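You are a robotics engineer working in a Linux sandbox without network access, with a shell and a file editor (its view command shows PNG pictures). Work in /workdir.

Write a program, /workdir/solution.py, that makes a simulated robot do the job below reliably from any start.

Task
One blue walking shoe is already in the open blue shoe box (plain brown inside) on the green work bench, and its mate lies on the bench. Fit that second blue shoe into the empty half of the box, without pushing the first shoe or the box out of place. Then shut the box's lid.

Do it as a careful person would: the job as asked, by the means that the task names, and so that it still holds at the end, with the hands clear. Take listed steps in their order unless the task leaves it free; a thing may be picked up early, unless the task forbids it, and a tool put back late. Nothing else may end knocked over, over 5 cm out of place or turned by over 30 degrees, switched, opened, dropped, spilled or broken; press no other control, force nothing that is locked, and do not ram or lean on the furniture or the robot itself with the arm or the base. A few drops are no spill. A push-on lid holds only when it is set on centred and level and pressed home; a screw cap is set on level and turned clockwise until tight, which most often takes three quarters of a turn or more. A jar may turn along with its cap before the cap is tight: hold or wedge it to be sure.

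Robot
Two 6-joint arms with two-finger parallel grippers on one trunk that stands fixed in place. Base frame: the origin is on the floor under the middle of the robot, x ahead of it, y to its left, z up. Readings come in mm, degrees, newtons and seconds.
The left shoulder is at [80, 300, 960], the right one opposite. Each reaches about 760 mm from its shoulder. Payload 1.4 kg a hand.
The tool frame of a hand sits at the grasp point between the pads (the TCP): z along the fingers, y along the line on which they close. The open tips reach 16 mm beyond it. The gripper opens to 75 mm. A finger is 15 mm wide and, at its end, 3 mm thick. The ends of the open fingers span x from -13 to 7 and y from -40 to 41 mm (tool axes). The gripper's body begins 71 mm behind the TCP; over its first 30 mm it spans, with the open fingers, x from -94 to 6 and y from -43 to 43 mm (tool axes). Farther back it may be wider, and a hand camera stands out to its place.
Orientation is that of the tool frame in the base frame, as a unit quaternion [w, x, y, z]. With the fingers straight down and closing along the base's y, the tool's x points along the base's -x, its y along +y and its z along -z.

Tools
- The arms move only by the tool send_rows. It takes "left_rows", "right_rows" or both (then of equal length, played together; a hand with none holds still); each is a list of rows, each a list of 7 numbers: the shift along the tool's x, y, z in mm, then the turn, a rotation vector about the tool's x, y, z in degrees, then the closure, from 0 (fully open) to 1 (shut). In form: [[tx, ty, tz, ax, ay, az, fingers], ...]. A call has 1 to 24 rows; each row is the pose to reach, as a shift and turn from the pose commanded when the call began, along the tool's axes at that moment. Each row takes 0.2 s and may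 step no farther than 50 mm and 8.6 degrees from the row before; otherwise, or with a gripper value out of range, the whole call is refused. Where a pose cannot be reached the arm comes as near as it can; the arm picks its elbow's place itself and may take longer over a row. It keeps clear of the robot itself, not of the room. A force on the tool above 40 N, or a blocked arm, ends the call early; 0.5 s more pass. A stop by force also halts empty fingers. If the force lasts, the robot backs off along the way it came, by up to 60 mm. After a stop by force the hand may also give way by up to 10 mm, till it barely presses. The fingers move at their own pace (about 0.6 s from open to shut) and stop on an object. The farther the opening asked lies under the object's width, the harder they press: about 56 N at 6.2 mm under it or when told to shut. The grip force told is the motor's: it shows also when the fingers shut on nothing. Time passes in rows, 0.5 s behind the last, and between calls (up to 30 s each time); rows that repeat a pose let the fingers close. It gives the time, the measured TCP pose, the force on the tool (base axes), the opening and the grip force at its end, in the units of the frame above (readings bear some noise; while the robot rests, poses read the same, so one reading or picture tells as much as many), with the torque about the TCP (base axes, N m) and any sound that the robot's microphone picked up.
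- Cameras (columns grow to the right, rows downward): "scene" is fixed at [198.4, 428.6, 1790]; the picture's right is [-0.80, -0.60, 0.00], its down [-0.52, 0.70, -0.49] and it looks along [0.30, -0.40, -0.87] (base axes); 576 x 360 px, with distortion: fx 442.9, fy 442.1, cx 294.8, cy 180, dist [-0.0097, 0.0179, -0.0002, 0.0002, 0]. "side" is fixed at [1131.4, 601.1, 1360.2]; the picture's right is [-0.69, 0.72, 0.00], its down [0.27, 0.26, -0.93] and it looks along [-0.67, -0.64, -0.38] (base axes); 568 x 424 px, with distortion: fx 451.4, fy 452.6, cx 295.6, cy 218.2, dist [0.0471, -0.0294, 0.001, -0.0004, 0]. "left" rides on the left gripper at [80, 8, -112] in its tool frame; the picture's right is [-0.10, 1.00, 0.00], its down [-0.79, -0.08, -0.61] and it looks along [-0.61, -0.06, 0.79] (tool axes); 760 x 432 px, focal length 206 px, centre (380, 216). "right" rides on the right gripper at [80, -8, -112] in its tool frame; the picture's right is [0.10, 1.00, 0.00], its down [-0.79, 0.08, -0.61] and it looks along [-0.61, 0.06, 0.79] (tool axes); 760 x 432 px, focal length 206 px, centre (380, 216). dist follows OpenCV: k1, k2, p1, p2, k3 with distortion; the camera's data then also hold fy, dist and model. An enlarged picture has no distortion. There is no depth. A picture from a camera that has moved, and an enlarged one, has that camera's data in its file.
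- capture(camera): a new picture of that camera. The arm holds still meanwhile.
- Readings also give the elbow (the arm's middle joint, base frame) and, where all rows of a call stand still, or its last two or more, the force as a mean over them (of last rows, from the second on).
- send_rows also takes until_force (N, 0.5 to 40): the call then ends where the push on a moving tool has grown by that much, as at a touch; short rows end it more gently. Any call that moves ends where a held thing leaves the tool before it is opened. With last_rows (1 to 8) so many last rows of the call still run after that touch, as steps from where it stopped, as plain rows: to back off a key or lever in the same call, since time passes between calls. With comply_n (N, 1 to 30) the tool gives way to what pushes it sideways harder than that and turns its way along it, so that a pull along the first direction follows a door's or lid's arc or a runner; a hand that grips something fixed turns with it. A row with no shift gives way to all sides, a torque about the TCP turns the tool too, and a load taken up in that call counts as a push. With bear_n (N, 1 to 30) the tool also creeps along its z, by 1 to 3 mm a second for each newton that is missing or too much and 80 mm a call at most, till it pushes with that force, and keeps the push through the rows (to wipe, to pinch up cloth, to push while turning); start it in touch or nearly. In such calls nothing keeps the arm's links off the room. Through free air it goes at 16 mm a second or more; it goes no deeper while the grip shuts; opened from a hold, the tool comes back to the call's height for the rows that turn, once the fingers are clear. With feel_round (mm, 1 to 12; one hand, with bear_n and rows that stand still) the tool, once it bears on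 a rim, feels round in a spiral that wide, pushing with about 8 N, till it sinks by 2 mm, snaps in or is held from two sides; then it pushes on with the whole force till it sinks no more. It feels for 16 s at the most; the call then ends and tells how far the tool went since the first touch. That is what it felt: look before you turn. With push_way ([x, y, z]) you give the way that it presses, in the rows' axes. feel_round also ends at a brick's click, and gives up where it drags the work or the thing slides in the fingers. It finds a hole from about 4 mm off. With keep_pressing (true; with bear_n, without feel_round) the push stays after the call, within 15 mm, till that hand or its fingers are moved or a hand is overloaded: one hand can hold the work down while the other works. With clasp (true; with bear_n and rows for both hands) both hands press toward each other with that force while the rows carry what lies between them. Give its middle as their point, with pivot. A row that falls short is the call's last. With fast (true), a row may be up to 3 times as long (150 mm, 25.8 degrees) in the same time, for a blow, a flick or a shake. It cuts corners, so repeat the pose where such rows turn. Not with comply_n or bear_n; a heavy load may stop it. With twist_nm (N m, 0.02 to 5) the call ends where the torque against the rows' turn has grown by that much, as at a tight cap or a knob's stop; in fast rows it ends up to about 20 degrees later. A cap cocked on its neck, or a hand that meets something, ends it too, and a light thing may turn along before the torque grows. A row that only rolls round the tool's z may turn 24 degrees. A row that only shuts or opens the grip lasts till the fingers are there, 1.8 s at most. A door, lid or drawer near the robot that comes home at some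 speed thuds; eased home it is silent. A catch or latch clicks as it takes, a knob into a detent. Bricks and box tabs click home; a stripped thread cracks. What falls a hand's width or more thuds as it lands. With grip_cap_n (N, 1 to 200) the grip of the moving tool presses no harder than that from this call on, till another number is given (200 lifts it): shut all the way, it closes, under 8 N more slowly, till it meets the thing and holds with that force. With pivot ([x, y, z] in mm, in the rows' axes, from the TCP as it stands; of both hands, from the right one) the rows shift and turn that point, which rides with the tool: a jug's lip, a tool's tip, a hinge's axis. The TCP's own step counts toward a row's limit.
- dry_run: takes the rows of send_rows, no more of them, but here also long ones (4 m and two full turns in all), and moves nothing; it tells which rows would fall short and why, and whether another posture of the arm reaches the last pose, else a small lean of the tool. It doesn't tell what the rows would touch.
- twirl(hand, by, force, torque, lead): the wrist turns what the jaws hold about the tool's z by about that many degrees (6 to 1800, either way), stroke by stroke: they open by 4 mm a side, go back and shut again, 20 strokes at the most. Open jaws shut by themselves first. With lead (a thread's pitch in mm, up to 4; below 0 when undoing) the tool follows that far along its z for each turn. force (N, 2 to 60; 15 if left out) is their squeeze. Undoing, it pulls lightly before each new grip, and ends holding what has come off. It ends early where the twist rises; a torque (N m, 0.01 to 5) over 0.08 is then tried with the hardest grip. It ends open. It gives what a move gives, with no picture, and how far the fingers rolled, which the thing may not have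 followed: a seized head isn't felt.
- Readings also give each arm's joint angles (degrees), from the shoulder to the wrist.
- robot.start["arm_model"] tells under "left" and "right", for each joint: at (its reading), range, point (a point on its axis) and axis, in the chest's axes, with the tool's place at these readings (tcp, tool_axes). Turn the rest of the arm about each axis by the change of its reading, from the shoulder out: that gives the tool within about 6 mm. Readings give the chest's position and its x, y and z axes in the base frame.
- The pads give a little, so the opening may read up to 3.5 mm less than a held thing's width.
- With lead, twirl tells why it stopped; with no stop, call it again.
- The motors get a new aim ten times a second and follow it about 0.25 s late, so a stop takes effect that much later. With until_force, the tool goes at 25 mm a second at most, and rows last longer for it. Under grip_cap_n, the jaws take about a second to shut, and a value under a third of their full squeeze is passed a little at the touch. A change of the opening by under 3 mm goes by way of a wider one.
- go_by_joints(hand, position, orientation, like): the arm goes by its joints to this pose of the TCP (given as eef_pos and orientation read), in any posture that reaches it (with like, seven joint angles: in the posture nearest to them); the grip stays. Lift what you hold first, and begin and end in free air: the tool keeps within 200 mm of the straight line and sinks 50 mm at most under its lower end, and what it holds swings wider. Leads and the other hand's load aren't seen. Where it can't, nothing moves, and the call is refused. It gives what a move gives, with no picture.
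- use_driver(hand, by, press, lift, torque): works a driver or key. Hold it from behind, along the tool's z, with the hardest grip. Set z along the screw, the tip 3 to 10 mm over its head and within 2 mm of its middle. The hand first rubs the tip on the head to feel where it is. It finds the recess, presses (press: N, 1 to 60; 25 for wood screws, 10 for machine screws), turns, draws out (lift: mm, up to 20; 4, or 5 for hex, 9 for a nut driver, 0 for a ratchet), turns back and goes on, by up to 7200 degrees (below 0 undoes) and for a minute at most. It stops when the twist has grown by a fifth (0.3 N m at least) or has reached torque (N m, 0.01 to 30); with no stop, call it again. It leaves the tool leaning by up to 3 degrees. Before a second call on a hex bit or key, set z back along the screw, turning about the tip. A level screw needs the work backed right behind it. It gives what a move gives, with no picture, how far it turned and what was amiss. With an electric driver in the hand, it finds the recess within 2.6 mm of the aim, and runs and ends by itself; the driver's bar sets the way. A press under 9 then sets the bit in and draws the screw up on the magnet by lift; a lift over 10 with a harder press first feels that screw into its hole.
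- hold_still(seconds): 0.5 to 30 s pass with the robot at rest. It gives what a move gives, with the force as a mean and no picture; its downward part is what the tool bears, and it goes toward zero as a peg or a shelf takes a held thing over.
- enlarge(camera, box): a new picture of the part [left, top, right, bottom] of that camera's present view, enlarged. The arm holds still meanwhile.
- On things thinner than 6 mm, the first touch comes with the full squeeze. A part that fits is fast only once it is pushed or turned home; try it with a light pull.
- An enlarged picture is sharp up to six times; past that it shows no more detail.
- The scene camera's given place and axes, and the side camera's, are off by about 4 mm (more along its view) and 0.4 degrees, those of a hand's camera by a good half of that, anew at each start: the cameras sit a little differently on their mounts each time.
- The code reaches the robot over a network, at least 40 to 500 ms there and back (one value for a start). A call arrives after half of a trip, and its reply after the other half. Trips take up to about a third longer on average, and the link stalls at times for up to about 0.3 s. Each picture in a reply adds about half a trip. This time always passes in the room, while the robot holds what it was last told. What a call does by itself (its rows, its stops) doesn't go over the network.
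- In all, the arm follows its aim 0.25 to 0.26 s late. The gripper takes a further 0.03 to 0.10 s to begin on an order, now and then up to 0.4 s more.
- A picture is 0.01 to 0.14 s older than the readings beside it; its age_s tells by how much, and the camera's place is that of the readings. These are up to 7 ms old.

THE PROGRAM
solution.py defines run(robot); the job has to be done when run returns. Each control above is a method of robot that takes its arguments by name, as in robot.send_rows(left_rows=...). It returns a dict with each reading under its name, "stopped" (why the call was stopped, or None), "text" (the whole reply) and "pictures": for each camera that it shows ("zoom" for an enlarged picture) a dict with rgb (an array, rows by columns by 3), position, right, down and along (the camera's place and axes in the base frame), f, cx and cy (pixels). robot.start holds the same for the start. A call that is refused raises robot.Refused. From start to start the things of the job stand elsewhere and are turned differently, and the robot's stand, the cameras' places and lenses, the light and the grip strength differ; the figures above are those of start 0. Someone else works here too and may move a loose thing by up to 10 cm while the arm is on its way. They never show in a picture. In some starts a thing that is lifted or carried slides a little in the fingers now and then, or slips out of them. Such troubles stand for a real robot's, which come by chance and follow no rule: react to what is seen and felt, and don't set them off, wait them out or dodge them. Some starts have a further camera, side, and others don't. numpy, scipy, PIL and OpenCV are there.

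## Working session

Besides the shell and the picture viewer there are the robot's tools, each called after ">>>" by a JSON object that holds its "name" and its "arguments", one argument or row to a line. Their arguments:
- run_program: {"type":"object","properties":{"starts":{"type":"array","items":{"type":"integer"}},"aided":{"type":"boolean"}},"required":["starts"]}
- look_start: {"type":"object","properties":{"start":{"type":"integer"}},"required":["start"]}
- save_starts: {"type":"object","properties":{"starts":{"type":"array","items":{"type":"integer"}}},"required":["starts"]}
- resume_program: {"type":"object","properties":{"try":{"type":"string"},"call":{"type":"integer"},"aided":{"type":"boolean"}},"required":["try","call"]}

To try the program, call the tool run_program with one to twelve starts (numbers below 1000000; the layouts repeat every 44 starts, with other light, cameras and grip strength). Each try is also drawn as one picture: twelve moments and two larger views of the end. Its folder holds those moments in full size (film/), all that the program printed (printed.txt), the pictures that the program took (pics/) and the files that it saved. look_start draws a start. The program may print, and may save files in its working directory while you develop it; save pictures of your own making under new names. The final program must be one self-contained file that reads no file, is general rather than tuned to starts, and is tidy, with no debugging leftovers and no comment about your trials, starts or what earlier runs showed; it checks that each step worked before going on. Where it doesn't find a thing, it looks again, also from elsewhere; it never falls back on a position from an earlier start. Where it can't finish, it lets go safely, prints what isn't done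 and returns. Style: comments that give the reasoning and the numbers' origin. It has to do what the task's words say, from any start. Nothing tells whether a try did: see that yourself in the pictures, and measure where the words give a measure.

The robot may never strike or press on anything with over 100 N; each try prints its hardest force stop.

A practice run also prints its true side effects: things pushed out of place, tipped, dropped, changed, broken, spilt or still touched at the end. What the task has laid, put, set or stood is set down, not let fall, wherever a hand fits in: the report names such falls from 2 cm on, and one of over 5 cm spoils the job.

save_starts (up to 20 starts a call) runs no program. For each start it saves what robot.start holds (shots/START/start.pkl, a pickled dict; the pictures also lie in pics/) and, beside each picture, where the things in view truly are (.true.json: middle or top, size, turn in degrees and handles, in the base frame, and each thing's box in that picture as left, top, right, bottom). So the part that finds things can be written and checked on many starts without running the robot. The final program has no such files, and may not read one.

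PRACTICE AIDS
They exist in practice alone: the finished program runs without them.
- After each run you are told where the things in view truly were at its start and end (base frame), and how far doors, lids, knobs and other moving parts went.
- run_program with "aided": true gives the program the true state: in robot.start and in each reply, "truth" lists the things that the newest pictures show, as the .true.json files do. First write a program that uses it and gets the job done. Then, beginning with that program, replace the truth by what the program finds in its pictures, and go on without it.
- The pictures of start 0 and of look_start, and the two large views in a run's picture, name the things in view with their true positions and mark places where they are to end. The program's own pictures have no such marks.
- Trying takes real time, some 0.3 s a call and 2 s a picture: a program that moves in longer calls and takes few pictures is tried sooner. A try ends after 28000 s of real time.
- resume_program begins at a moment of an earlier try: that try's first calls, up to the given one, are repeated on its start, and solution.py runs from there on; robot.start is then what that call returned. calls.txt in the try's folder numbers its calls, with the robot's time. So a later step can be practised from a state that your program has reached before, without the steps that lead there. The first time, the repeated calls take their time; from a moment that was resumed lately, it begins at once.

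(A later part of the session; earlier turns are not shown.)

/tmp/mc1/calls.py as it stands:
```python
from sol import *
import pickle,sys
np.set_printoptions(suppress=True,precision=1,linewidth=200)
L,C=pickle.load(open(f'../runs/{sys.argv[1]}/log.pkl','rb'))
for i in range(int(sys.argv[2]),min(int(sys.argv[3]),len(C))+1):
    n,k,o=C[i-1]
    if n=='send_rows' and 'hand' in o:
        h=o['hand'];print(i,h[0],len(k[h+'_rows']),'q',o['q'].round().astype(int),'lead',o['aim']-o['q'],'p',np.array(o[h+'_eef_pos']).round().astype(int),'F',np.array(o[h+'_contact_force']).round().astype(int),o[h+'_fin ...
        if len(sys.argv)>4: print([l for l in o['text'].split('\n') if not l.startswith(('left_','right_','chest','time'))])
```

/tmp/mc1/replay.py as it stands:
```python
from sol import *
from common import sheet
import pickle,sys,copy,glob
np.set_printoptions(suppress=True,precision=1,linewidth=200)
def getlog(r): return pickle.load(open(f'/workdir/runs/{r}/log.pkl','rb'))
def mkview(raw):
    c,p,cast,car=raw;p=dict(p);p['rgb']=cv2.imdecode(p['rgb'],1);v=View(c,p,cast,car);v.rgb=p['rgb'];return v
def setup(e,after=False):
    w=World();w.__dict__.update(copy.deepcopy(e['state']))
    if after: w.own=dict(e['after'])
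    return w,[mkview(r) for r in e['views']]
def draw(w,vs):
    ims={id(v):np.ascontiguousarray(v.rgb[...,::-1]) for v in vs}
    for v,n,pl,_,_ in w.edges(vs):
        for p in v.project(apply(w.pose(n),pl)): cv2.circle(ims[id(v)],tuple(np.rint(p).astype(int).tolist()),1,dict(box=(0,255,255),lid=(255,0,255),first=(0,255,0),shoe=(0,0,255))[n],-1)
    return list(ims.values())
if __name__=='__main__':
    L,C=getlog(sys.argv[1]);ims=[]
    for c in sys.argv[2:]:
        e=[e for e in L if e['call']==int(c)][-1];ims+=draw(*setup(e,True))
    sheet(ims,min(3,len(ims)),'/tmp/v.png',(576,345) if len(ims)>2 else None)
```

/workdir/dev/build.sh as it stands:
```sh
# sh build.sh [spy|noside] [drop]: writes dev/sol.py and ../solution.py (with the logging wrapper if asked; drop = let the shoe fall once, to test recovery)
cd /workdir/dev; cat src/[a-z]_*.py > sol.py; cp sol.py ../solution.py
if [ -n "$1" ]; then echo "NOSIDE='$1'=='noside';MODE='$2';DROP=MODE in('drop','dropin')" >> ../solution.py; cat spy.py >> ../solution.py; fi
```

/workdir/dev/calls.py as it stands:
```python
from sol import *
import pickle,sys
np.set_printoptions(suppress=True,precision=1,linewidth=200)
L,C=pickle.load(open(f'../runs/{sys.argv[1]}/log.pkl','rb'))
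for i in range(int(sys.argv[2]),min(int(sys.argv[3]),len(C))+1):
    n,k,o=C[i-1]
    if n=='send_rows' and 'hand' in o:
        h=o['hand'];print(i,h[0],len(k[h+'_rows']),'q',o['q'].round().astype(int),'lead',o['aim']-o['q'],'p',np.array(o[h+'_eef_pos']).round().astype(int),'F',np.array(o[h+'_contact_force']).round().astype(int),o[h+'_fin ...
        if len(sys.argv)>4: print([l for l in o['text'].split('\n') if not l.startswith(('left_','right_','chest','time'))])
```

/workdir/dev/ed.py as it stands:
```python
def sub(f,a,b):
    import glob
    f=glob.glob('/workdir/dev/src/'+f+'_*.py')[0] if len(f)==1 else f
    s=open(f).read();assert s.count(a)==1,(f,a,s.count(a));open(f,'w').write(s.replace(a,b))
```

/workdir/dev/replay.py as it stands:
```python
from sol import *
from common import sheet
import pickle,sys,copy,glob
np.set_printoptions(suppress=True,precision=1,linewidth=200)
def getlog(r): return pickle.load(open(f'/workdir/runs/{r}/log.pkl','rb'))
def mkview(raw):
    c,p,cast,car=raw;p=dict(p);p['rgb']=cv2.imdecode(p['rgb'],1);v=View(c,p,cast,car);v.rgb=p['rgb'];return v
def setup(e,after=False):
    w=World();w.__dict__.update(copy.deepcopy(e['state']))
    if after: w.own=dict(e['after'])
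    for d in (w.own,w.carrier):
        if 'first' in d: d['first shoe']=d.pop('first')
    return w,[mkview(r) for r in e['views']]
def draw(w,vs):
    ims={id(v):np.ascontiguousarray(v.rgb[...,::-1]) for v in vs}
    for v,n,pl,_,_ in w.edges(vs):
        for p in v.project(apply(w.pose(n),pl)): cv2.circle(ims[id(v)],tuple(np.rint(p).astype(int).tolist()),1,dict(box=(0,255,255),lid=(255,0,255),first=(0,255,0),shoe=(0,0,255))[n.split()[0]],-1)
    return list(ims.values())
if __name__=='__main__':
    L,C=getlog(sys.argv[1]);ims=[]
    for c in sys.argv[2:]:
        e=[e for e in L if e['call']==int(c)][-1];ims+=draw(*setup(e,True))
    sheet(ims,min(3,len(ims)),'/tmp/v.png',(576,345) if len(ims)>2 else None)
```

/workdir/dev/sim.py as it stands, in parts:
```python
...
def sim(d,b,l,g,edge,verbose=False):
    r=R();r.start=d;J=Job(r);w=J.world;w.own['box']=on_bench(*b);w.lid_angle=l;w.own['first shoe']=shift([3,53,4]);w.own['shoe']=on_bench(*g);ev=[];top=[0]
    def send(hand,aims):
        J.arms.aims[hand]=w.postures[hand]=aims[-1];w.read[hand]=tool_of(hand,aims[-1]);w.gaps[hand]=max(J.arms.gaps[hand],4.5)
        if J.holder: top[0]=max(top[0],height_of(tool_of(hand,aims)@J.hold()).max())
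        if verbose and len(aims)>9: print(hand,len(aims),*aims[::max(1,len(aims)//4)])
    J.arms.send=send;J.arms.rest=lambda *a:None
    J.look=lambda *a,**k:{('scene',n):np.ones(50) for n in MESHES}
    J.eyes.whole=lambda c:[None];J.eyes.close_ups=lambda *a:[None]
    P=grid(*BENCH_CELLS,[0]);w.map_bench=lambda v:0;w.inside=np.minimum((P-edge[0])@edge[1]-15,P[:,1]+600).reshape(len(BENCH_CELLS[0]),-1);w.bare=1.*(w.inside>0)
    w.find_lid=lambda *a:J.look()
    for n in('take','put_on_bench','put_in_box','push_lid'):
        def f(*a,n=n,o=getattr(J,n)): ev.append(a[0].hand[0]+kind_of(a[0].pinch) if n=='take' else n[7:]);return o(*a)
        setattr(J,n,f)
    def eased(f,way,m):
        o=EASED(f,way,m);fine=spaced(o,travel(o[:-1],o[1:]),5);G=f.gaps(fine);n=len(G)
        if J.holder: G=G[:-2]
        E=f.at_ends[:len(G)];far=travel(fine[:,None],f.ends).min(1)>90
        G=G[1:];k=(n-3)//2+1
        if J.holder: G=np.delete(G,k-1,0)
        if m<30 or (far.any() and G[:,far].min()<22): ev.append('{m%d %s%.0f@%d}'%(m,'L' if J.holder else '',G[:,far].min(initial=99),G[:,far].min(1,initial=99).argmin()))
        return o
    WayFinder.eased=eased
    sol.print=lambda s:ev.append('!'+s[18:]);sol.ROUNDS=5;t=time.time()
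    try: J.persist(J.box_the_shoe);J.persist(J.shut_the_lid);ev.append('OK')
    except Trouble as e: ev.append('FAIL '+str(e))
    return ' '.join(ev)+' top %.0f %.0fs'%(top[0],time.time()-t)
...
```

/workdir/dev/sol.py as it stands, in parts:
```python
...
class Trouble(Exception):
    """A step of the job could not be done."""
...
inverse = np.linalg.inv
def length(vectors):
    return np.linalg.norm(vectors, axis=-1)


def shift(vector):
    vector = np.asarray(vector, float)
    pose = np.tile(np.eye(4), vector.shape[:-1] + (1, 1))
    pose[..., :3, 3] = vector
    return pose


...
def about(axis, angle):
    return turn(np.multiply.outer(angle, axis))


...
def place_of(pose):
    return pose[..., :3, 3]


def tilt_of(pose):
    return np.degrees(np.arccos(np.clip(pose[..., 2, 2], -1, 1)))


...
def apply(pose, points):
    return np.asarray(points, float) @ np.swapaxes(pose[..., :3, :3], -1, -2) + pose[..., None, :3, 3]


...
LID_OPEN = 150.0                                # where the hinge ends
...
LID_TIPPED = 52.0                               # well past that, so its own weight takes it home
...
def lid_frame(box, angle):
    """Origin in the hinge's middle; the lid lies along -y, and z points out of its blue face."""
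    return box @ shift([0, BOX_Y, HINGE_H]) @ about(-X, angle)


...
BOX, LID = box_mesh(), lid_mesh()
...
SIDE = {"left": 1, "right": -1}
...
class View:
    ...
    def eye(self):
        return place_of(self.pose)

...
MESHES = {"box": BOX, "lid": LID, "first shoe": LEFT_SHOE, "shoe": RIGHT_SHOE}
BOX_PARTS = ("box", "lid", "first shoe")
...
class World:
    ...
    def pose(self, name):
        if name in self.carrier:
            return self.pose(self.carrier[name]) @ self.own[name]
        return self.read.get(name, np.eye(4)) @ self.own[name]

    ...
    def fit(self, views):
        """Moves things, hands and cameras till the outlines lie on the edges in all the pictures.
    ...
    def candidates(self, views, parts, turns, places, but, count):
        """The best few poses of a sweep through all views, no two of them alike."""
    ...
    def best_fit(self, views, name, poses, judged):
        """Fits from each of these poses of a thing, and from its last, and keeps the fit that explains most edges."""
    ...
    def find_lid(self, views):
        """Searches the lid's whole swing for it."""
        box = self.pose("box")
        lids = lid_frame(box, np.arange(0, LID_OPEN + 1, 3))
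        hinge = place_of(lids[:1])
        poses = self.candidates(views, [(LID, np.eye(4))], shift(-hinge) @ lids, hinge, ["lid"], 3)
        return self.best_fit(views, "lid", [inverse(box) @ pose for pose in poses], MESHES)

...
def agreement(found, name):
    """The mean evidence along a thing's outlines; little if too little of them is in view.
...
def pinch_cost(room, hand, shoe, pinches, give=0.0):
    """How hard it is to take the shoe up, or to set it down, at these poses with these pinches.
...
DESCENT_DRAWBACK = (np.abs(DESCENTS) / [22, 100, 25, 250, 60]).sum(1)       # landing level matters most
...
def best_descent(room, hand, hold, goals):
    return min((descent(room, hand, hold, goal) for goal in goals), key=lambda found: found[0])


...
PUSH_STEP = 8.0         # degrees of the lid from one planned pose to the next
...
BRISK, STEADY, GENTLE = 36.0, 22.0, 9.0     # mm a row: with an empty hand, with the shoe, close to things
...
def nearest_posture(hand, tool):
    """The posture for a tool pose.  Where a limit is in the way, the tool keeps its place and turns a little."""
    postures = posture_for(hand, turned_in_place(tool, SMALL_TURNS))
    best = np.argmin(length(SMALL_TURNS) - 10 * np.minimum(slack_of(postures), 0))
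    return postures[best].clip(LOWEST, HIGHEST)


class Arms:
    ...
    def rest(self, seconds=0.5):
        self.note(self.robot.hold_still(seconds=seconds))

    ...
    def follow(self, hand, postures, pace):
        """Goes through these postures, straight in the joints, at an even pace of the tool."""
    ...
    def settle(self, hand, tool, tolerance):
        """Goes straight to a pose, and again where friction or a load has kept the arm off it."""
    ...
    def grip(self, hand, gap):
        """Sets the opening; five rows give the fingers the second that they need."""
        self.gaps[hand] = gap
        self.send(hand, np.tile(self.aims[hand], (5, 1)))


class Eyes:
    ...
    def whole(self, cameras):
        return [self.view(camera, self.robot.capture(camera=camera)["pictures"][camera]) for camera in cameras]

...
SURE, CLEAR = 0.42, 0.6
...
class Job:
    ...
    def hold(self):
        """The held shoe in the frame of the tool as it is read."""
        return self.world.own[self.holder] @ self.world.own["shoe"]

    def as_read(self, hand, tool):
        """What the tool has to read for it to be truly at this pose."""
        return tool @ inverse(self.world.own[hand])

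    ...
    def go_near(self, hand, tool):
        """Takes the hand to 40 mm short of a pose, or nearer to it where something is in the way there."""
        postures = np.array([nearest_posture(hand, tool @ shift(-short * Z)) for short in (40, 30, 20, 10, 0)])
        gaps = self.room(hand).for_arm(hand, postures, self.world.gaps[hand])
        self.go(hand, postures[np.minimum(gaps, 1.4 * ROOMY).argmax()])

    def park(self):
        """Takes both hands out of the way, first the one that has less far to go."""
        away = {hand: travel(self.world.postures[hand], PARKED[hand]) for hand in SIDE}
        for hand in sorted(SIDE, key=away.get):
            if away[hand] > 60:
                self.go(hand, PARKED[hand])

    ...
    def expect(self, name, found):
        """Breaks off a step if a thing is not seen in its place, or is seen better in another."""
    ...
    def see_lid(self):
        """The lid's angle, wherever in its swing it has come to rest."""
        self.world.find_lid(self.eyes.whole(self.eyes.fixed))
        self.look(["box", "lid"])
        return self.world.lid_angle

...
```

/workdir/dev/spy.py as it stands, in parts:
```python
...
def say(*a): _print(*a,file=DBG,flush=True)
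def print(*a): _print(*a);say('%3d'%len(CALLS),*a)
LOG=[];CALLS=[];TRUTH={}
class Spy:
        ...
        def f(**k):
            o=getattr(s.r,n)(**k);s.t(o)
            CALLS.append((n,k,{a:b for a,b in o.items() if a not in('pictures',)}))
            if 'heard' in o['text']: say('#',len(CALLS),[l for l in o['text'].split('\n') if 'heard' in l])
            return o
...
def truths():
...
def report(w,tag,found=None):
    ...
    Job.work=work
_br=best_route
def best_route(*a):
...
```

```bash
cd /workdir/dev; export OMP_NUM_THREADS=1 OPENBLAS_NUM_THREADS=1; ls ../runs | awk -F_ '{print $1}' | uniq -c | tr '\n' ' '; cat > t_lid.py <<'E'
"""lid angle from the scene camera's close-up alone, and with the hand's picture, at the look before each push"""
from replay import *
import time,os
runs=sorted(r for r in os.listdir('../runs') if r[:3] in sys.argv[2:] and os.path.exists(f'../runs/{r}/log.pkl'))[int(sys.argv[1])::2]
for r in runs:
    L,C=getlog(r);seen=set()
    for e in L:
        cams=[v[0] for v in e['views']];h=[c for c in cams if c in SIDE]
        if not h or 'scene' not in cams or e['state']['gaps'][h[0]]>0.5 or e['call'] in seen or e['truth'][1] is None: continue
        seen.add(e['call']);o='%s %d true %.0f'%(r,e['call'],e['truth'][1])
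        for use in (['scene'],['scene']+h):
            w,vs=setup(e);vs=[v for v in vs if v.camera in use];before=dict(w.own);res=[];t=time.time()
            for a in range(0,151,10):
                w.own=dict(before);w.lid_angle=a;f=w.fit(vs);res.append((sum((p-0.3).sum() for p in f.values()),w.lid_angle,dict(w.own)))
            res.sort(key=lambda x:-x[0]);w.own=res[0][2];w.fit(vs)
            wrong=[x for x in res if abs(x[1]-e['truth'][1])>10][0]
            o+=' | %+.0f then %+.0f, margin %.0f to %.0f (%.0fs)'%(res[0][1]-e['truth'][1],w.lid_angle-e['truth'][1],res[0][0]-wrong[0],wrong[1],time.time()-t)
        print(o,flush=True)
E
(timeout 550 python t_lid.py 0 023 027 028 029 020 > /tmp/l0.txt &  timeout 550 python t_lid.py 1 023 027 028 029 020 > /tmp/l1.txt; wait); sort /tmp/l0.txt /tmp/l1.txt
```

```text
      3 003       1 004       1 005       1 006       1 007       6 008       5 009      10 010       8 011      10 012       6 013       3 015       4 016       3 017       6 018       6 019       7 020      12 021      12 022       8 023       4 027      12 028       4 029 020_start118 303 true 102 | +0 then +0, margin 46 to 133 (2s) | +0 then +0, margin 128 to 131 (2s)
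020_start118 47 true 150 | +0 then +0, margin 77 to 131 (2s) | +1 then +1, margin 137 to 131 (4s)
020_start132 252 true 100 | +1 then +1, margin 25 to 118 (2s) | +1 then +1, margin 102 to 121 (3s)
020_start132 27 true 150 | +1 then +1, margin 73 to 118 (2s) | +1 then +1, margin 120 to 117 (4s)
020_start138 97 true 150 | +1 then +1, margin 50 to 131 (2s) | +1 then +1, margin 109 to 108 (3s)
020_start148 151 true 150 | +1 then +1, margin 90 to 129 (2s) | +1 then +1, margin 118 to 129 (3s)
020_start153 141 true 150 | +2 then +2, margin 36 to 93 (2s) | +2 then +1, margin 45 to 92 (2s)
020_start160 176 true 101 | +1 then +1, margin 240 to 116 (2s) | +1 then +1, margin 252 to 116 (3s)
020_start160 26 true 150 | +1 then +1, margin 170 to 130 (2s) | +1 then +1, margin 252 to 130 (4s)
020_start160 59 true 101 | +1 then +1, margin 148 to 134 (2s) | +1 then +1, margin 195 to 122 (4s)
020_start162 135 true 150 | +0 then +0, margin 62 to 110 (2s) | +0 then +0, margin 135 to 124 (3s)
023_start76 104 true 150 | +2 then +3, margin 32 to 110 (2s) | +2 then +3, margin 132 to 122 (3s)
023_start78 66 true 149 | +3 then +3, margin 6 to 107 (2s) | +2 then +2, margin 93 to 107 (3s)
023_start80 137 true 102 | -0 then -0, margin 28 to 62 (2s) | -0 then -0, margin 77 to 62 (3s)
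023_start80 18 true 150 | +1 then +1, margin 4 to 130 (2s) | +2 then +2, margin 49 to 133 (3s)
023_start82 146 true 99 | +1 then +1, margin 69 to 120 (2s) | +1 then +1, margin 117 to 120 (3s)
023_start82 18 true 150 | +2 then +2, margin 116 to 132 (2s) | +2 then +2, margin 145 to 135 (4s)
023_start83 154 true 100 | +3 then +2, margin 82 to 13 (2s) | +2 then +2, margin 124 to 14 (3s)
023_start83 18 true 150 | +1 then +1, margin 261 to 134 (2s) | +1 then +1, margin 304 to 134 (4s)
023_start85 121 true 150 | +1 then +1, margin 182 to 128 (2s) | +1 then +1, margin 242 to 128 (4s)
023_start87 74 true 150 | +1 then +1, margin 152 to 132 (2s) | +1 then +1, margin 239 to 132 (3s)
027_start264 175 true 100 | +0 then -0, margin 58 to 76 (2s) | -0 then -0, margin 130 to 73 (3s)
027_start264 43 true 150 | -1 then +0, margin 56 to 73 (2s) | +1 then +1, margin 149 to 121 (4s)
027_start572 230 true 100 | +0 then +1, margin 60 to 66 (2s) | +0 then +0, margin 133 to 66 (3s)
027_start572 27 true 150 | -2 then -1, margin 38 to 135 (2s) | +1 then +1, margin 119 to 127 (4s)
027_start660 149 true 101 | +2 then +2, margin 135 to -5 (2s) | +2 then +2, margin 169 to -5 (3s)
027_start660 27 true 150 | +1 then +1, margin 238 to 126 (2s) | +1 then +1, margin 297 to 126 (4s)
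027_start88 163 true 100 | +1 then +0, margin 63 to 119 (2s) | +0 then +0, margin 133 to 130 (3s)
027_start88 27 true 150 | +1 then +1, margin 83 to 104 (2s) | +1 then +1, margin 157 to 125 (4s)
028_start882 179 true 150 | +1 then +1, margin 219 to 131 (2s) | +1 then +1, margin 257 to 131 (4s)
028_start884 18 true 150 | +1 then +1, margin 201 to 128 (2s) | +1 then +1, margin 236 to 120 (4s)
028_start884 39 true 102 | +2 then +2, margin 44 to 129 (2s) | +2 then +2, margin 46 to 113 (4s)
028_start884 96 true 102 | +2 then +2, margin 125 to 114 (2s) | +2 then +2, margin 146 to 114 (3s)
028_start898 153 true 150 | +1 then +1, margin 63 to 124 (2s) | +1 then +1, margin 169 to 136 (4s)
028_start900 127 true 98 | +2 then +2, margin 86 to 112 (2s) | +2 then +2, margin 103 to 112 (3s)
028_start900 18 true 150 | +1 then +1, margin 217 to 124 (2s) | +1 then +1, margin 248 to 124 (4s)
028_start900 40 true 98 | +2 then +2, margin 19 to 112 (2s) | +2 then +2, margin 47 to 112 (4s)
028_start903 32 true 150 | +2 then +2, margin 103 to 118 (2s) | +2 then +2, margin 153 to 118 (4s)
028_start903 97 true 99 | +1 then +1, margin 71 to 89 (2s) | +1 then +1, margin 55 to 109 (4s)
028_start905 154 true 150 | -6 then -5, margin 13 to 108 (2s) | +3 then +3, margin 96 to 102 (3s)
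028_start905 95 true 150 | -150 then -150, margin 0 to 0 (1s) | -80 then -80, margin 0 to 70 (2s)
028_start910 148 true 150 | +0 then +0, margin 66 to 124 (2s) | +0 then +0, margin 112 to 134 (3s)
028_start912 99 true 150 | -2 then -1, margin 20 to 127 (2s) | -1 then -0, margin 50 to 125 (3s)
028_start916 140 true 100 | -0 then -0, margin 24 to 52 (2s) | -0 then -0, margin 78 to 52 (3s)
028_start916 18 true 150 | -10 then -10, margin 0 to 140 (2s) | +3 then +3, margin 93 to 126 (4s)
028_start918 18 true 150 | +2 then +2, margin 117 to 119 (2s) | +2 then +2, margin 213 to 118 (4s)
028_start921 107 true 150 | +1 then +1, margin 170 to 140 (2s) | +1 then +1, margin 235 to 140 (4s)
029_start882 177 true 150 | +1 then +1, margin 214 to 130 (2s) | +1 then +1, margin 257 to 132 (3s)
029_start886 162 true 150 | +1 then +2, margin 65 to 116 (2s) | +1 then +1, margin 134 to 115 (3s)
029_start905 65 true 150 | +2 then +2, margin 18 to 108 (2s) | +1 then +1, margin 51 to 139 (4s)
029_start905 87 true 150 | -6 then -5, margin 9 to 131 (2s) | -2 then -1, margin 27 to 126 (3s)
029_start918 149 true 100 | +2 then +2, margin 63 to 130 (2s) | +2 then +2, margin 70 to 116 (4s)
029_start918 18 true 150 | +2 then +2, margin 116 to 119 (2s) | +2 then +2, margin 214 to 118 (4s)
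```

```bash
cd /workdir/dev; export OMP_NUM_THREADS=1 OPENBLAS_NUM_THREADS=1; cat ../runs/028_start905/dbg.txt | cut -c1-170; python calls.py 028_start905 86 100; python replay.py 028_start905 95 154; cp /tmp/v.png /tmp/v1.png;  python replay.py 029_start905 87
```

```text
  3 look box[-16.7   4.9   0.8] lid+1 sc.bo=0.91/305
  6 look box[-14.7   5.2   0.8] lid+1 shoe[-2.5 -3.3  0.  -0.6  0. ] sc.sh=0.77/207
 12 look box[-15.1   3.7   0.9] lid+1 shoe[-2.2 -1.3  0.  -0.6  0. ] sc.bo=0.91/476 sc.sh=0.75/204
route 0.5 right [-1,180,43,-50,7.0] None 1242
 18 look box[-15.1   3.7   0.9] lid+1 shoe[ 2.4 -2.3  0.  -0.7  0. ] sc.sh=0.73/193 ri.sh=0.86/93
 23 look box[-15.1   3.7   0.9] lid+1 shoe[ 3.3 -2.1  0.  -0.6  0. ] sc.sh=0.72/170 ri.sh=0.84/95
 31 look box[-15.1   3.7   0.9] lid+1 shoe[ 5.7 -1.7  0.1  0.1  0.8] sc.sh=0.71/147 ri.sh=0.42/67
 32 Looking again: the right arm did not get there (stopped in row 7 (right hand): the held thing left the tool; the commanded pose is now the measured one).
 36 look box[-12.3   4.8   0.8] lid+1 shoe[ 8.5 65.2  0.  14.8  0. ] sc.bo=0.91/335 sc.sh=0.12/213
 39 look sc.sh=0.76/205
route 0.4 right [-1,180,43,-50,7.0] None 1198
 45 look box[-12.3   4.8   0.7] lid+3 shoe[ 2.1 -4.4 -0.  -0.1  0. ] sc.sh=0.74/189 ri.sh=0.85/93
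 52 look box[-12.3   4.8   0.7] lid+3 shoe[ 2.9 -4.6 -0.  -0.1  0. ] sc.sh=0.73/168 ri.sh=0.84/105
 63 look box[-12.3   4.8   0.7] lid+3 shoe[ 3.8 -4.7  8.2  0.1  0.1] sc.sh=0.75/155 ri.sh=0.39/79
 63 Looking again: the shoe has slid to the fingers' ends.
 67 look box[-12.3   4.8   0.7] lid+3 shoe[ 10.5  -0.9  24.8   2.6 -20.1] sc.sh=0.61/124 ri.sh=0.61/78
 77 look box[-12.6   3.7   0.9] lid+3 shoe[-2.2 -1.3 -0.  -0.2  0. ] sc.bo=0.91/305 sc.sh=0.75/203
route 1.9 right [1,180,25,-58,7.0] (array([ 455., -410.]), -100) 1180
 83 look box[-12.6   3.7   0.9] lid+3 shoe[ 0.4 -1.6 -0.  -0.1  0. ] sc.sh=0.73/160 ri.sh=0.89/112
 87 look box[-12.6   3.7   0.9] lid+3 shoe[ 1.2 -1.2 -0.  -0.1  0. ] sc.sh=0.72/110 ri.sh=0.89/127
 95 look box[-12.6   3.7   0.9] lid+3 shoe[-2.6 28.  63.8  0.5  1.2] sc.sh=0.09/85 ri.sh=0.33/96
 95 Looking again: the shoe slipped out of the fingers.
 96 Looking again: the right arm did not get there (stopped in row 1 (right hand): the held thing left the tool; the commanded pose is now the measured one).
100 look box[-13.1   9.4   0.9] lid+2 shoe[-2.1 -2.   0.  -0.3  0. ] sc.bo=0.91/305 sc.sh=0.74/210
route 2.8 right [-1,180,35,-60,7.0] None 1195
route 2.8 right [-1,180,35,-60,7.0] None 1323
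106 look box[-13.1   9.4   0.9] lid+2 shoe[ 1.3 -6.6  0.  -0.2  0. ] sc.sh=0.73/184 ri.sh=0.87/93
110 look box[-13.1   9.4   0.9] lid+2 shoe[ 2.2 -7.4  0.  -0.2  0. ] sc.sh=0.70/159 ri.sh=0.90/107
120 look box[-13.1   9.4   0.9] lid+2 shoe[ 2.5 -6.7 -0.6 -0.4  0.7] sc.sh=0.68/148 ri.sh=0.63/80
124 look box[-4.5  1.   0.7] lid+1 shoe[-1.3 -1.8  4.3  0.3  0.1] sc.bo=0.93/281 sc.sh=0.86/145 ri.bo=0.77/37 ri.sh=0.56/77
129 look box[-2.5 -1.   0.7] lid+1 shoe[-1.  -2.9  5.3  1.  -1.5] sc.bo=0.94/277 sc.sh=0.84/135 ri.bo=0.76/41 ri.sh=0.58/75
134 look box[-1.  -2.9  0.9] lid+1 shoe[-2.5  1.2  2.8 -0.4  0.3] sc.bo=0.93/281 sc.sh=0.84/113 ri.bo=0.66/76 ri.sh=0.57/85
143 look box[-1.4 -1.6  0.9] lid+1 shoe[-1.3  1.   0.  -1.1  0. ] sc.bo=0.89/241 sc.sh=0.81/72 ri.bo=0.73/86 ri.sh=0.73/111
146 look box[-7.9  2.5  0.8] lid+1 shoe[-0.6  2.5  0.  -1.5  0. ] sc.bo=0.89/270 sc.sh=0.81/72
149 look sc.bo=0.84/172 sc.sh=0.73/47
154 look box[-7.8  0.2  0.6] lid+3 shoe[-1.1  2.6  0.  -1.1  0. ] sc.bo=0.81/172 sc.sh=0.76/46 le.bo=0.49/61
# 158 ['heard: thud']
162 look box[-14.4   6.7   0.8] lid+0 shoe[ 5.9 -3.3  0.  -1.3  0. ] sc.bo=0.97/213
165 look box[-15.5   7.6   0.8] lid+0 shoe[ 7.1 -4.   0.  -1.3  0. ] sc.bo=0.98/214
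168 look sc.bo=0.97/213
168 Done: both shoes are in the box, and its lid is shut.
cpu 73 calls 168
88 r 7 q [-18  41  83  45 -22  44] lead [ 0.2  0.7 -0.4  0.2  0.4  0.1] p [ 472 -470  831] F [1 1 2] 42.0 
89 r 1 q [-18  41  84  45 -22  44] lead [ 0.1  0.6 -0.7  0.3  0.3  0. ] p [ 465 -467  826] F [1 0 2] 42.0 
90 r 5 q [-18  41  84  45 -22  44] lead [ 0.2  0.8 -0.6  0.4 -0.3  0.4] p [ 466 -466  827] F [-1  0  3] 5.0 
91 r 7 q [-18  39  77  56 -23  44] lead [ 0.2 -1.5 -1.8  1.  -0.   0.5] p [ 459 -466  866] F [ 1  0 -5] 4.8 
92 r 3 q [-18  37  76  57 -23  44] lead [ 0.3 -1.1 -1.8  0.8  0.3  0.4] p [ 466 -469  891] F [-1  0 -4] 0.0 
96 r 10 q [-18  36  76  57 -23  44] lead [0. 0. 0. 0. 0. 0.] p [ 467 -468  895] F [-1  1  0] 0.0 stopped in row 1 (right hand): the held thing left the tool;
97 r 9 q [-54 -11 102  64  -1   1] lead [-0.8 -0.5  0.2  0.7  0.9 -1.2] p [ 220 -525 1041] F [ 1 -2  3] 0.0 
```

View /tmp/v.png

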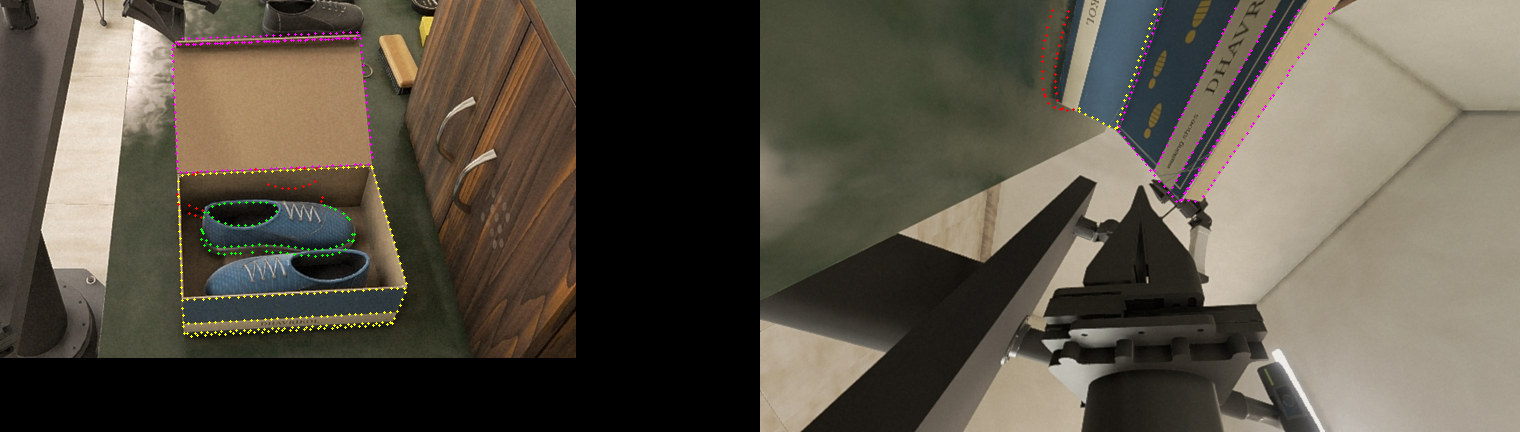

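```bash
cd /workdir/dev; cp -r src src_ctx6; cat > e30.py <<'E'
from ed import sub
sub('d','''    def find_lid(self, views):
        """Searches the lid's whole swing for it."""
        box = self.pose("box")
        lids = lid_frame(box, np.arange(0, LID_OPEN + 1, 3))
        hinge = place_of(lids[:1])
        poses = self.candidates(views, [(LID, np.eye(4))], shift(-hinge) @ lids, hinge, ["lid"], 3)
        return self.best_fit(views, "lid", [inverse(box) @ pose for pose in poses], MESHES)
''','''    def find_lid(self, views):
        """Searches the lid's whole swing for it, and fits once more from the best angle."""
        self.best_fit(views, "lid", LID_SWING, MESHES)
        return self.fit(views)
''')
sub('d','''    @property
    def lid_angle(self):''','''    def extent(self, name):
        """Points round a thing; for the lid, round its whole swing."""
        poses = self.pose("box") @ LID_SWING if name == "lid" else self.pose(name)
        return apply(poses, MESHES[name].points).reshape(-1, 3)

    @property
    def lid_angle(self):''')
sub('d','''HELD_SPREAD = ''','''LID_SWING = lid_frame(np.eye(4), np.arange(0, LID_OPEN + 1, 10))    # a fit finds the lid from 5 degrees off
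HELD_SPREAD = ''')
sub('f','''np.concatenate([apply(self.world.pose(name), MESHES[name].points) for name in names])''','''np.concatenate([self.world.extent(name) for name in names])''')
sub('g','''    def look(self, *groups, hand=None):
        """Fits all to close-ups of these groups of things, and to what the hand sees."""
        self.arms.rest()
        views = [view for group in groups for view in self.eyes.close_ups(*group)]
        views += self.eyes.whole([hand] if hand else [])
        before = dict(self.world.own)
''','''    def views(self, *groups, hand=None):
        """Close-ups of these groups of things, and what the hand sees, once the arms are at rest."""
        self.arms.rest()
        close_ups = [view for group in groups for view in self.eyes.close_ups(*group)]
        return close_ups + self.eyes.whole([hand] if hand else [])

    def look(self, *groups, hand=None):
        """Fits all to new views."""
        views, before = self.views(*groups, hand=hand), dict(self.world.own)
''')
sub('g','''    def see_lid(self):
        """The lid's angle, wherever in its swing it has come to rest."""
        self.world.find_lid(self.eyes.whole(self.eyes.fixed))
        self.look(["box", "lid"])
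        return self.world.lid_angle
''','''    def see_lid(self, hand=None):
        """The lid's angle, wherever in its swing it has come to rest."""
        self.world.find_lid(self.views(["box", "lid"], hand=hand))
        return self.world.lid_angle

    def box_has_slid(self):
        """Whether the box is seen to have given way to a push on its lid: that takes too little force to feel."""
        world, before = self.world, dict(self.world.own)
        found = world.best_fit(self.views(["box"]), "box", before["box"] @ shift([-16 * Y, -32 * Y]), BOX_PARTS)
        slid = agreement(found, "box") > SURE and length(place_of(world.own["box"] - before["box"])) > MOST_SLIDE
        world.own = before
        return slid
''')
sub('g','''        cost, tools = best_descent(self.room(), self.holder, self.hold(), goals)
        if not np.isfinite(cost):
''','''        cost, tools = best_descent(self.room(), self.holder, self.hold(), np.concatenate(pitched(goals)))
        if not np.isfinite(cost):
''')
sub('g','''        cost = pinch_cost(self.room(), self.holder, spots, inverse(self.hold()))
''','''        cost = pinch_cost(self.room(), self.holder, pitched(spots), inverse(self.hold())).min(1)
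''')
sub('e','''def descent(room, hand, hold, goal):''','''def pitched(poses):
    """Each pose, and the same with toe or heel first: a shoe that has turned in the fingers may not land level."""
    return np.array(poses)[:, None] @ about(Y, [0, 6, -6, 12, -12])


def descent(room, hand, hold, goal):''')
sub('e','''    cost = DESCENT_DRAWBACK[usable] + 1.5 * shortfall''','''    cost = DESCENT_DRAWBACK[usable] + tilt_of(goal) / 5 + 1.5 * shortfall''')
sub('g','''    def push_lid(self, angle):
        """Swings the lid to this angle with the hand that can do it best, and sees where it stays."""
        world, arms = self.world, self.arms
        room, box = self.room(but=["lid"]), world.pose("box")
        pushes = {hand: lid_push(room, hand, box, world.lid_angle, angle) for hand in SIDE}
        hand = min(SIDE, key=lambda hand: pushes[hand][0])
        if pushes[hand][1] is None:
            raise Trouble("the lid is out of reach")
        way = inverse(box) @ pushes[hand][1]
        arms.grip(hand, 0)
        self.go_near(hand, box @ way[0])
        self.expect("box", self.look(["box", "lid"], hand=hand))
        tools = self.as_read(hand, world.pose("box") @ way)
        try:
            arms.settle(hand, tools[0], 4)
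            arms.follow(hand, [nearest_posture(hand, tool) for tool in tools[1:]], GENTLE)
            world.lid_angle = angle if angle > LID_TIPPED else 0
        finally:
            arms.rest(1)
            self.see_lid()
''','''    def reach_for_lid(self, angle):
        """Takes the hand that can best swing the lid to this angle near to it.  Gives the hand and its way."""
        world = self.world
        for _ in range(3):
            self.park()
            room, box, first = self.room(but=["lid"]), world.pose("box"), world.lid_angle
            pushes = {hand: lid_push(room, hand, box, push_angles(first, angle)) for hand in SIDE}
            hand = min(SIDE, key=lambda hand: pushes[hand][0])
            way = pushes[hand][1]
            if way is None:
                raise Trouble("the lid is out of reach")
            self.arms.grip(hand, 0)
            self.go_near(hand, way[0])
            self.expect("box", self.look(["box", "lid"], hand=hand))
            # A fixed camera that faces the lid squarely tells little of its angle, so the hand has to bear it out.
            if abs(self.see_lid(hand) - first) < PUSH_STEP / 2:
                return hand, self.as_read(hand, world.pose("box") @ inverse(box) @ way), push_angles(first, angle)
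        raise Trouble("the lid's angle cannot be made out")

    def push_lid(self, angle):
        """Swings the lid to this angle step by step, with an eye on the box, and sees where it stays."""
        world, arms = self.world, self.arms
        hand, tools, angles = self.reach_for_lid(angle)
        postures = [nearest_posture(hand, tool) for tool in tools]
        try:
            arms.settle(hand, tools[0], 4)
            for step in range(1, len(postures)):
                arms.follow(hand, postures[step:step + 1], GENTLE)
                world.lid_angle = angles[step]
                # Once past upright, the lid no longer weighs on the fingers.
                if angles[step] > 90 and self.box_has_slid():
                    arms.follow(hand, postures[step::-1], GENTLE)
                    raise Trouble("the box slid as its lid was pushed")
        finally:
            arms.rest(1)
            self.see_lid()
''')
sub('g','''ROUNDS = 18 ''','''MOST_SLIDE = 16.0       # one camera alone puts the box up to half of this off its place
ROUNDS = 18 ''')
sub('e','''def lid_push(room, hand, box, first, last):
    """The cost and the tool poses of the best push from one angle of the lid to another."""
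    lids = lid_frame(box, np.linspace(first, last, int(abs(first - last) / PUSH_STEP) + 2))
    lids = np.concatenate([lids[:1], lids, lids[-1:]])
''','''def push_angles(first, last):
    """The lid's angle at each pose of a push; at the first and the last, the fingers stand off it."""
    return np.r_[first, np.linspace(first, last, int(abs(first - last) / PUSH_STEP) + 2), last]


def lid_push(room, hand, box, angles):
    """The cost and the tool poses of the best push through these angles of the lid."""
    lids = lid_frame(box, angles)
''')
E
python e30.py; cat src/a_geometry.py | sed -n 1,95p; grep -n "lid_push" *.py | grep -v "^sol.py\|^final\|^e30"
```

```text
"""Put the second blue shoe into the empty half of the shoe box and shut the lid.

Shapes of the box and the shoes are fitted to the camera pictures.  The same fit tells how far the
cameras and hands are from where they are read.  The shoe is pinched by the wall of its collar, which
leaves room for the fingers inside the box.  The arms are short, so a planner chooses hand and pinch;
where no single pinch serves, it has the shoe set down on the bench and taken anew.  A fingertip then
swings the lid over.  Each step ends with a look, and is done again if it has not worked.

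Units: mm and degrees.
"""
import contextlib
import itertools
from collections import namedtuple

import cv2
import numpy as np
from scipy import ndimage
from scipy.interpolate import CubicSpline
from scipy.spatial import ConvexHull
from scipy.spatial.distance import cdist
from scipy.spatial.transform import Rotation


class Trouble(Exception):
    """A step of the job could not be done."""


# ---------------------------------------------------------------------------------------------
# Poses: 4 x 4 matrices.  All helpers take stacks of them as well.
# ---------------------------------------------------------------------------------------------

X, Y, Z = np.eye(3)
inverse = np.linalg.inv


def length(vectors):
    return np.linalg.norm(vectors, axis=-1)


def shift(vector):
    vector = np.asarray(vector, float)
    pose = np.tile(np.eye(4), vector.shape[:-1] + (1, 1))
    pose[..., :3, 3] = vector
    return pose


def turn(vector):
    """The pose that turns by a rotation vector."""
    vector = np.asarray(vector, float)
    pose = shift(np.zeros_like(vector))
    matrices = Rotation.from_rotvec(vector.reshape(-1, 3), degrees=True).as_matrix()
    pose[..., :3, :3] = matrices.reshape(vector.shape + (3,))
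    return pose


def about(axis, angle):
    return turn(np.multiply.outer(angle, axis))


def turn_of(pose):
    return Rotation.from_matrix(pose[..., :3, :3]).as_rotvec(degrees=True)


def place_of(pose):
    return pose[..., :3, 3]


def tilt_of(pose):
    return np.degrees(np.arccos(np.clip(pose[..., 2, 2], -1, 1)))


def heading_of(pose):
    return np.degrees(np.arctan2(pose[..., 1, 0], pose[..., 0, 0]))


def apply(pose, points):
    return np.asarray(points, float) @ np.swapaxes(pose[..., :3, :3], -1, -2) + pose[..., None, :3, 3]


def turned_in_place(pose, vector):
    """The pose turned about its own origin by a rotation vector in the base's axes."""
    return shift(place_of(pose)) @ turn(vector) @ shift(-place_of(pose)) @ pose


def between(first, last, count):
    """So many poses on the straight way from one pose to another, both included."""
    part = np.linspace(0, 1, count)
    swing = np.multiply.outer(part, turn_of(inverse(first) @ last))
    return shift(np.multiply.outer(part, place_of(last) - place_of(first))) @ first @ turn(swing)


def grid(*axes):
    return np.array(list(itertools.product(*axes)), float)


cand_027.py:1137:def lid_push(room, hand, box, first, last):
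cand_027.py:1650:        pushes = {hand: lid_push(room, hand, box, world.lid_angle, angle) for hand in SIDE}
t_lid2.py:7:    o+=' %4.1f'%min(lid_push(room,h,box,150,52)[0] for h in SIDE)
```

```bash
cd /workdir/dev; export OMP_NUM_THREADS=1 OPENBLAS_NUM_THREADS=1; cat > e31.py <<'E'
from ed import sub
sub('g','''        world, before = self.world, dict(self.world.own)
        found = world.best_fit(self.views(["box"]), "box", before["box"] @ shift([-16 * Y, -32 * Y]), BOX_PARTS)
''','''        world, views, before = self.world, self.views(["box"]), dict(self.world.own)
        found = world.fit(views)
        if agreement(found, "box") < CLEAR:
            found = world.best_fit(views, "box", before["box"] @ shift(np.outer([1, 2], -MOST_SLIDE * Y)), BOX_PARTS)
''')
s=open('spy.py').read()
s=s.replace("_br=best_route",'''_sl=Job.see_lid
def see_lid(s,hand=None):
    a=_sl(s,hand);report(s.world,'see_lid %.0f'%a)
    if MODE=='slide' and not getattr(s,'slid',0): s.world.lid_angle=a=108
    return a
Job.see_lid=see_lid
_bs=Job.box_has_slid
def bs(s):
    b=s.world.own['box'];r=_bs(s);s.slid=1;say('%3d slid'%len(CALLS),r,place_of(inverse(b)@LOG[-1]['after']['box'])[:2],'lid %.0f true'%s.world.lid_angle,truths()[1]);return r
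Job.box_has_slid=bs
_br=best_route''')
open('spy.py','w').write(s)
s=open('sim.py').read()
s=s.replace("w.find_lid=lambda *a:J.look()","""def fl(*a):
        if w.lid_angle<65: w.lid_angle=0
    w.find_lid=fl;J.box_has_slid=lambda:False""")
open('sim.py','w').write(s)
E
python e31.py; sh build.sh noside slide; python sim.py 6 0 38 25
```

```text
6 {m12 17@2} r[-1,0,45,-66,7.0] bench l[-1,0,35,-72,7.0] box d OK top 249 37s
0 d r[1,180,43,-50,7.0] bench l[-1,0,45,-66,7.0] box {m22 L40@9} d OK top 363 35s
38 d r[1,180,15,-58,7.0] bench l[-1,0,35,-72,7.0] box {m22 L37@9} d OK top 349 42s
25 r[-1,180,43,-62,7.0] box d OK top 156 11s
```

>>> {"name": "run_program", "arguments": {
  "starts": [905],
  "aided": true
}}

```text
start 905: the program ran to its end; ended at 220 s after 144 calls; force stops 0; side effects: none; picture: runs/030_start905/film.png
truly, at the start (base frame, mm): walking shoe middle [449.0, -396.0, 819.0], turned 112.0 degrees; blue shoe box top [493.0, -57.0, 783.0], turned -7.0 degrees; blue shoe box lid middle [517.0, 154.0, 948.0], turned to 150.0 degrees (shut 0.0, open 150.0); olive duster middle [656.0, 234.0, 793.0], its own corners [[718.0, 296.0, 781.0], [599.0, 275.0, 782.0], [599.0, 205.0, 782.0], [720.0, 199.0, 782.0]], 36% lying open; middle bench drawer middle [456.0, 120.0, 662.0], slid to 0.0 (shut 0.0, open 330.0); school shoe middle [671.0, 375.0, 815.0], turned 4.0 degrees; walking shoe middle [502.0, -5.0, 823.0], turned -7.0 degrees; school shoe middle [669.0, 485.0, 815.0], turned 4.0 degrees; sole brush middle [600.0, -482.0, 797.0], turned -70.0 degrees; right bench drawer middle [456.0, -387.0, 662.0], slid to 0.0 (shut 0.0, open 330.0); blue shoe box middle [493.0, -57.0, 833.0], turned -7.0 degrees; tie of the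 olive duster middle [755.0, 230.0, 782.0]; dark shoe brush middle [830.0, 230.0, 799.0], turned -84.0 degrees
truly, at the end (base frame, mm): walking shoe middle [491.0, -105.0, 823.0], turned 174.0 degrees; blue shoe box lid middle [492.0, -64.0, 887.0], turned to -0.0 degrees (shut 0.0, open 150.0)
truly, parts that move: blue shoe box lid turns from 0 (shut) to 150 (open) degrees: 150 at the start, -0 to 150 on the way, -0 at the end; middle bench drawer slides from 0 (shut) to 330 (open) mm: 0 at the start, 0 to 0 on the way, 0 at the end; right bench drawer slides from 0 (shut) to 330 (open) mm: 0 at the start, 0 to 0 on the way, 0 at the end; right small cupboard door turns from 0 (shut) to 112 (open) degrees: 0 at the start, 0 to 0 on the way, 0 at the end; left small cupboard door turns from 0 (shut) to 112 (open) degrees: 0 at the start, 0 to 0 on the way, 0 at the end
Done: both shoes are in the box, and its lid is shut.
```

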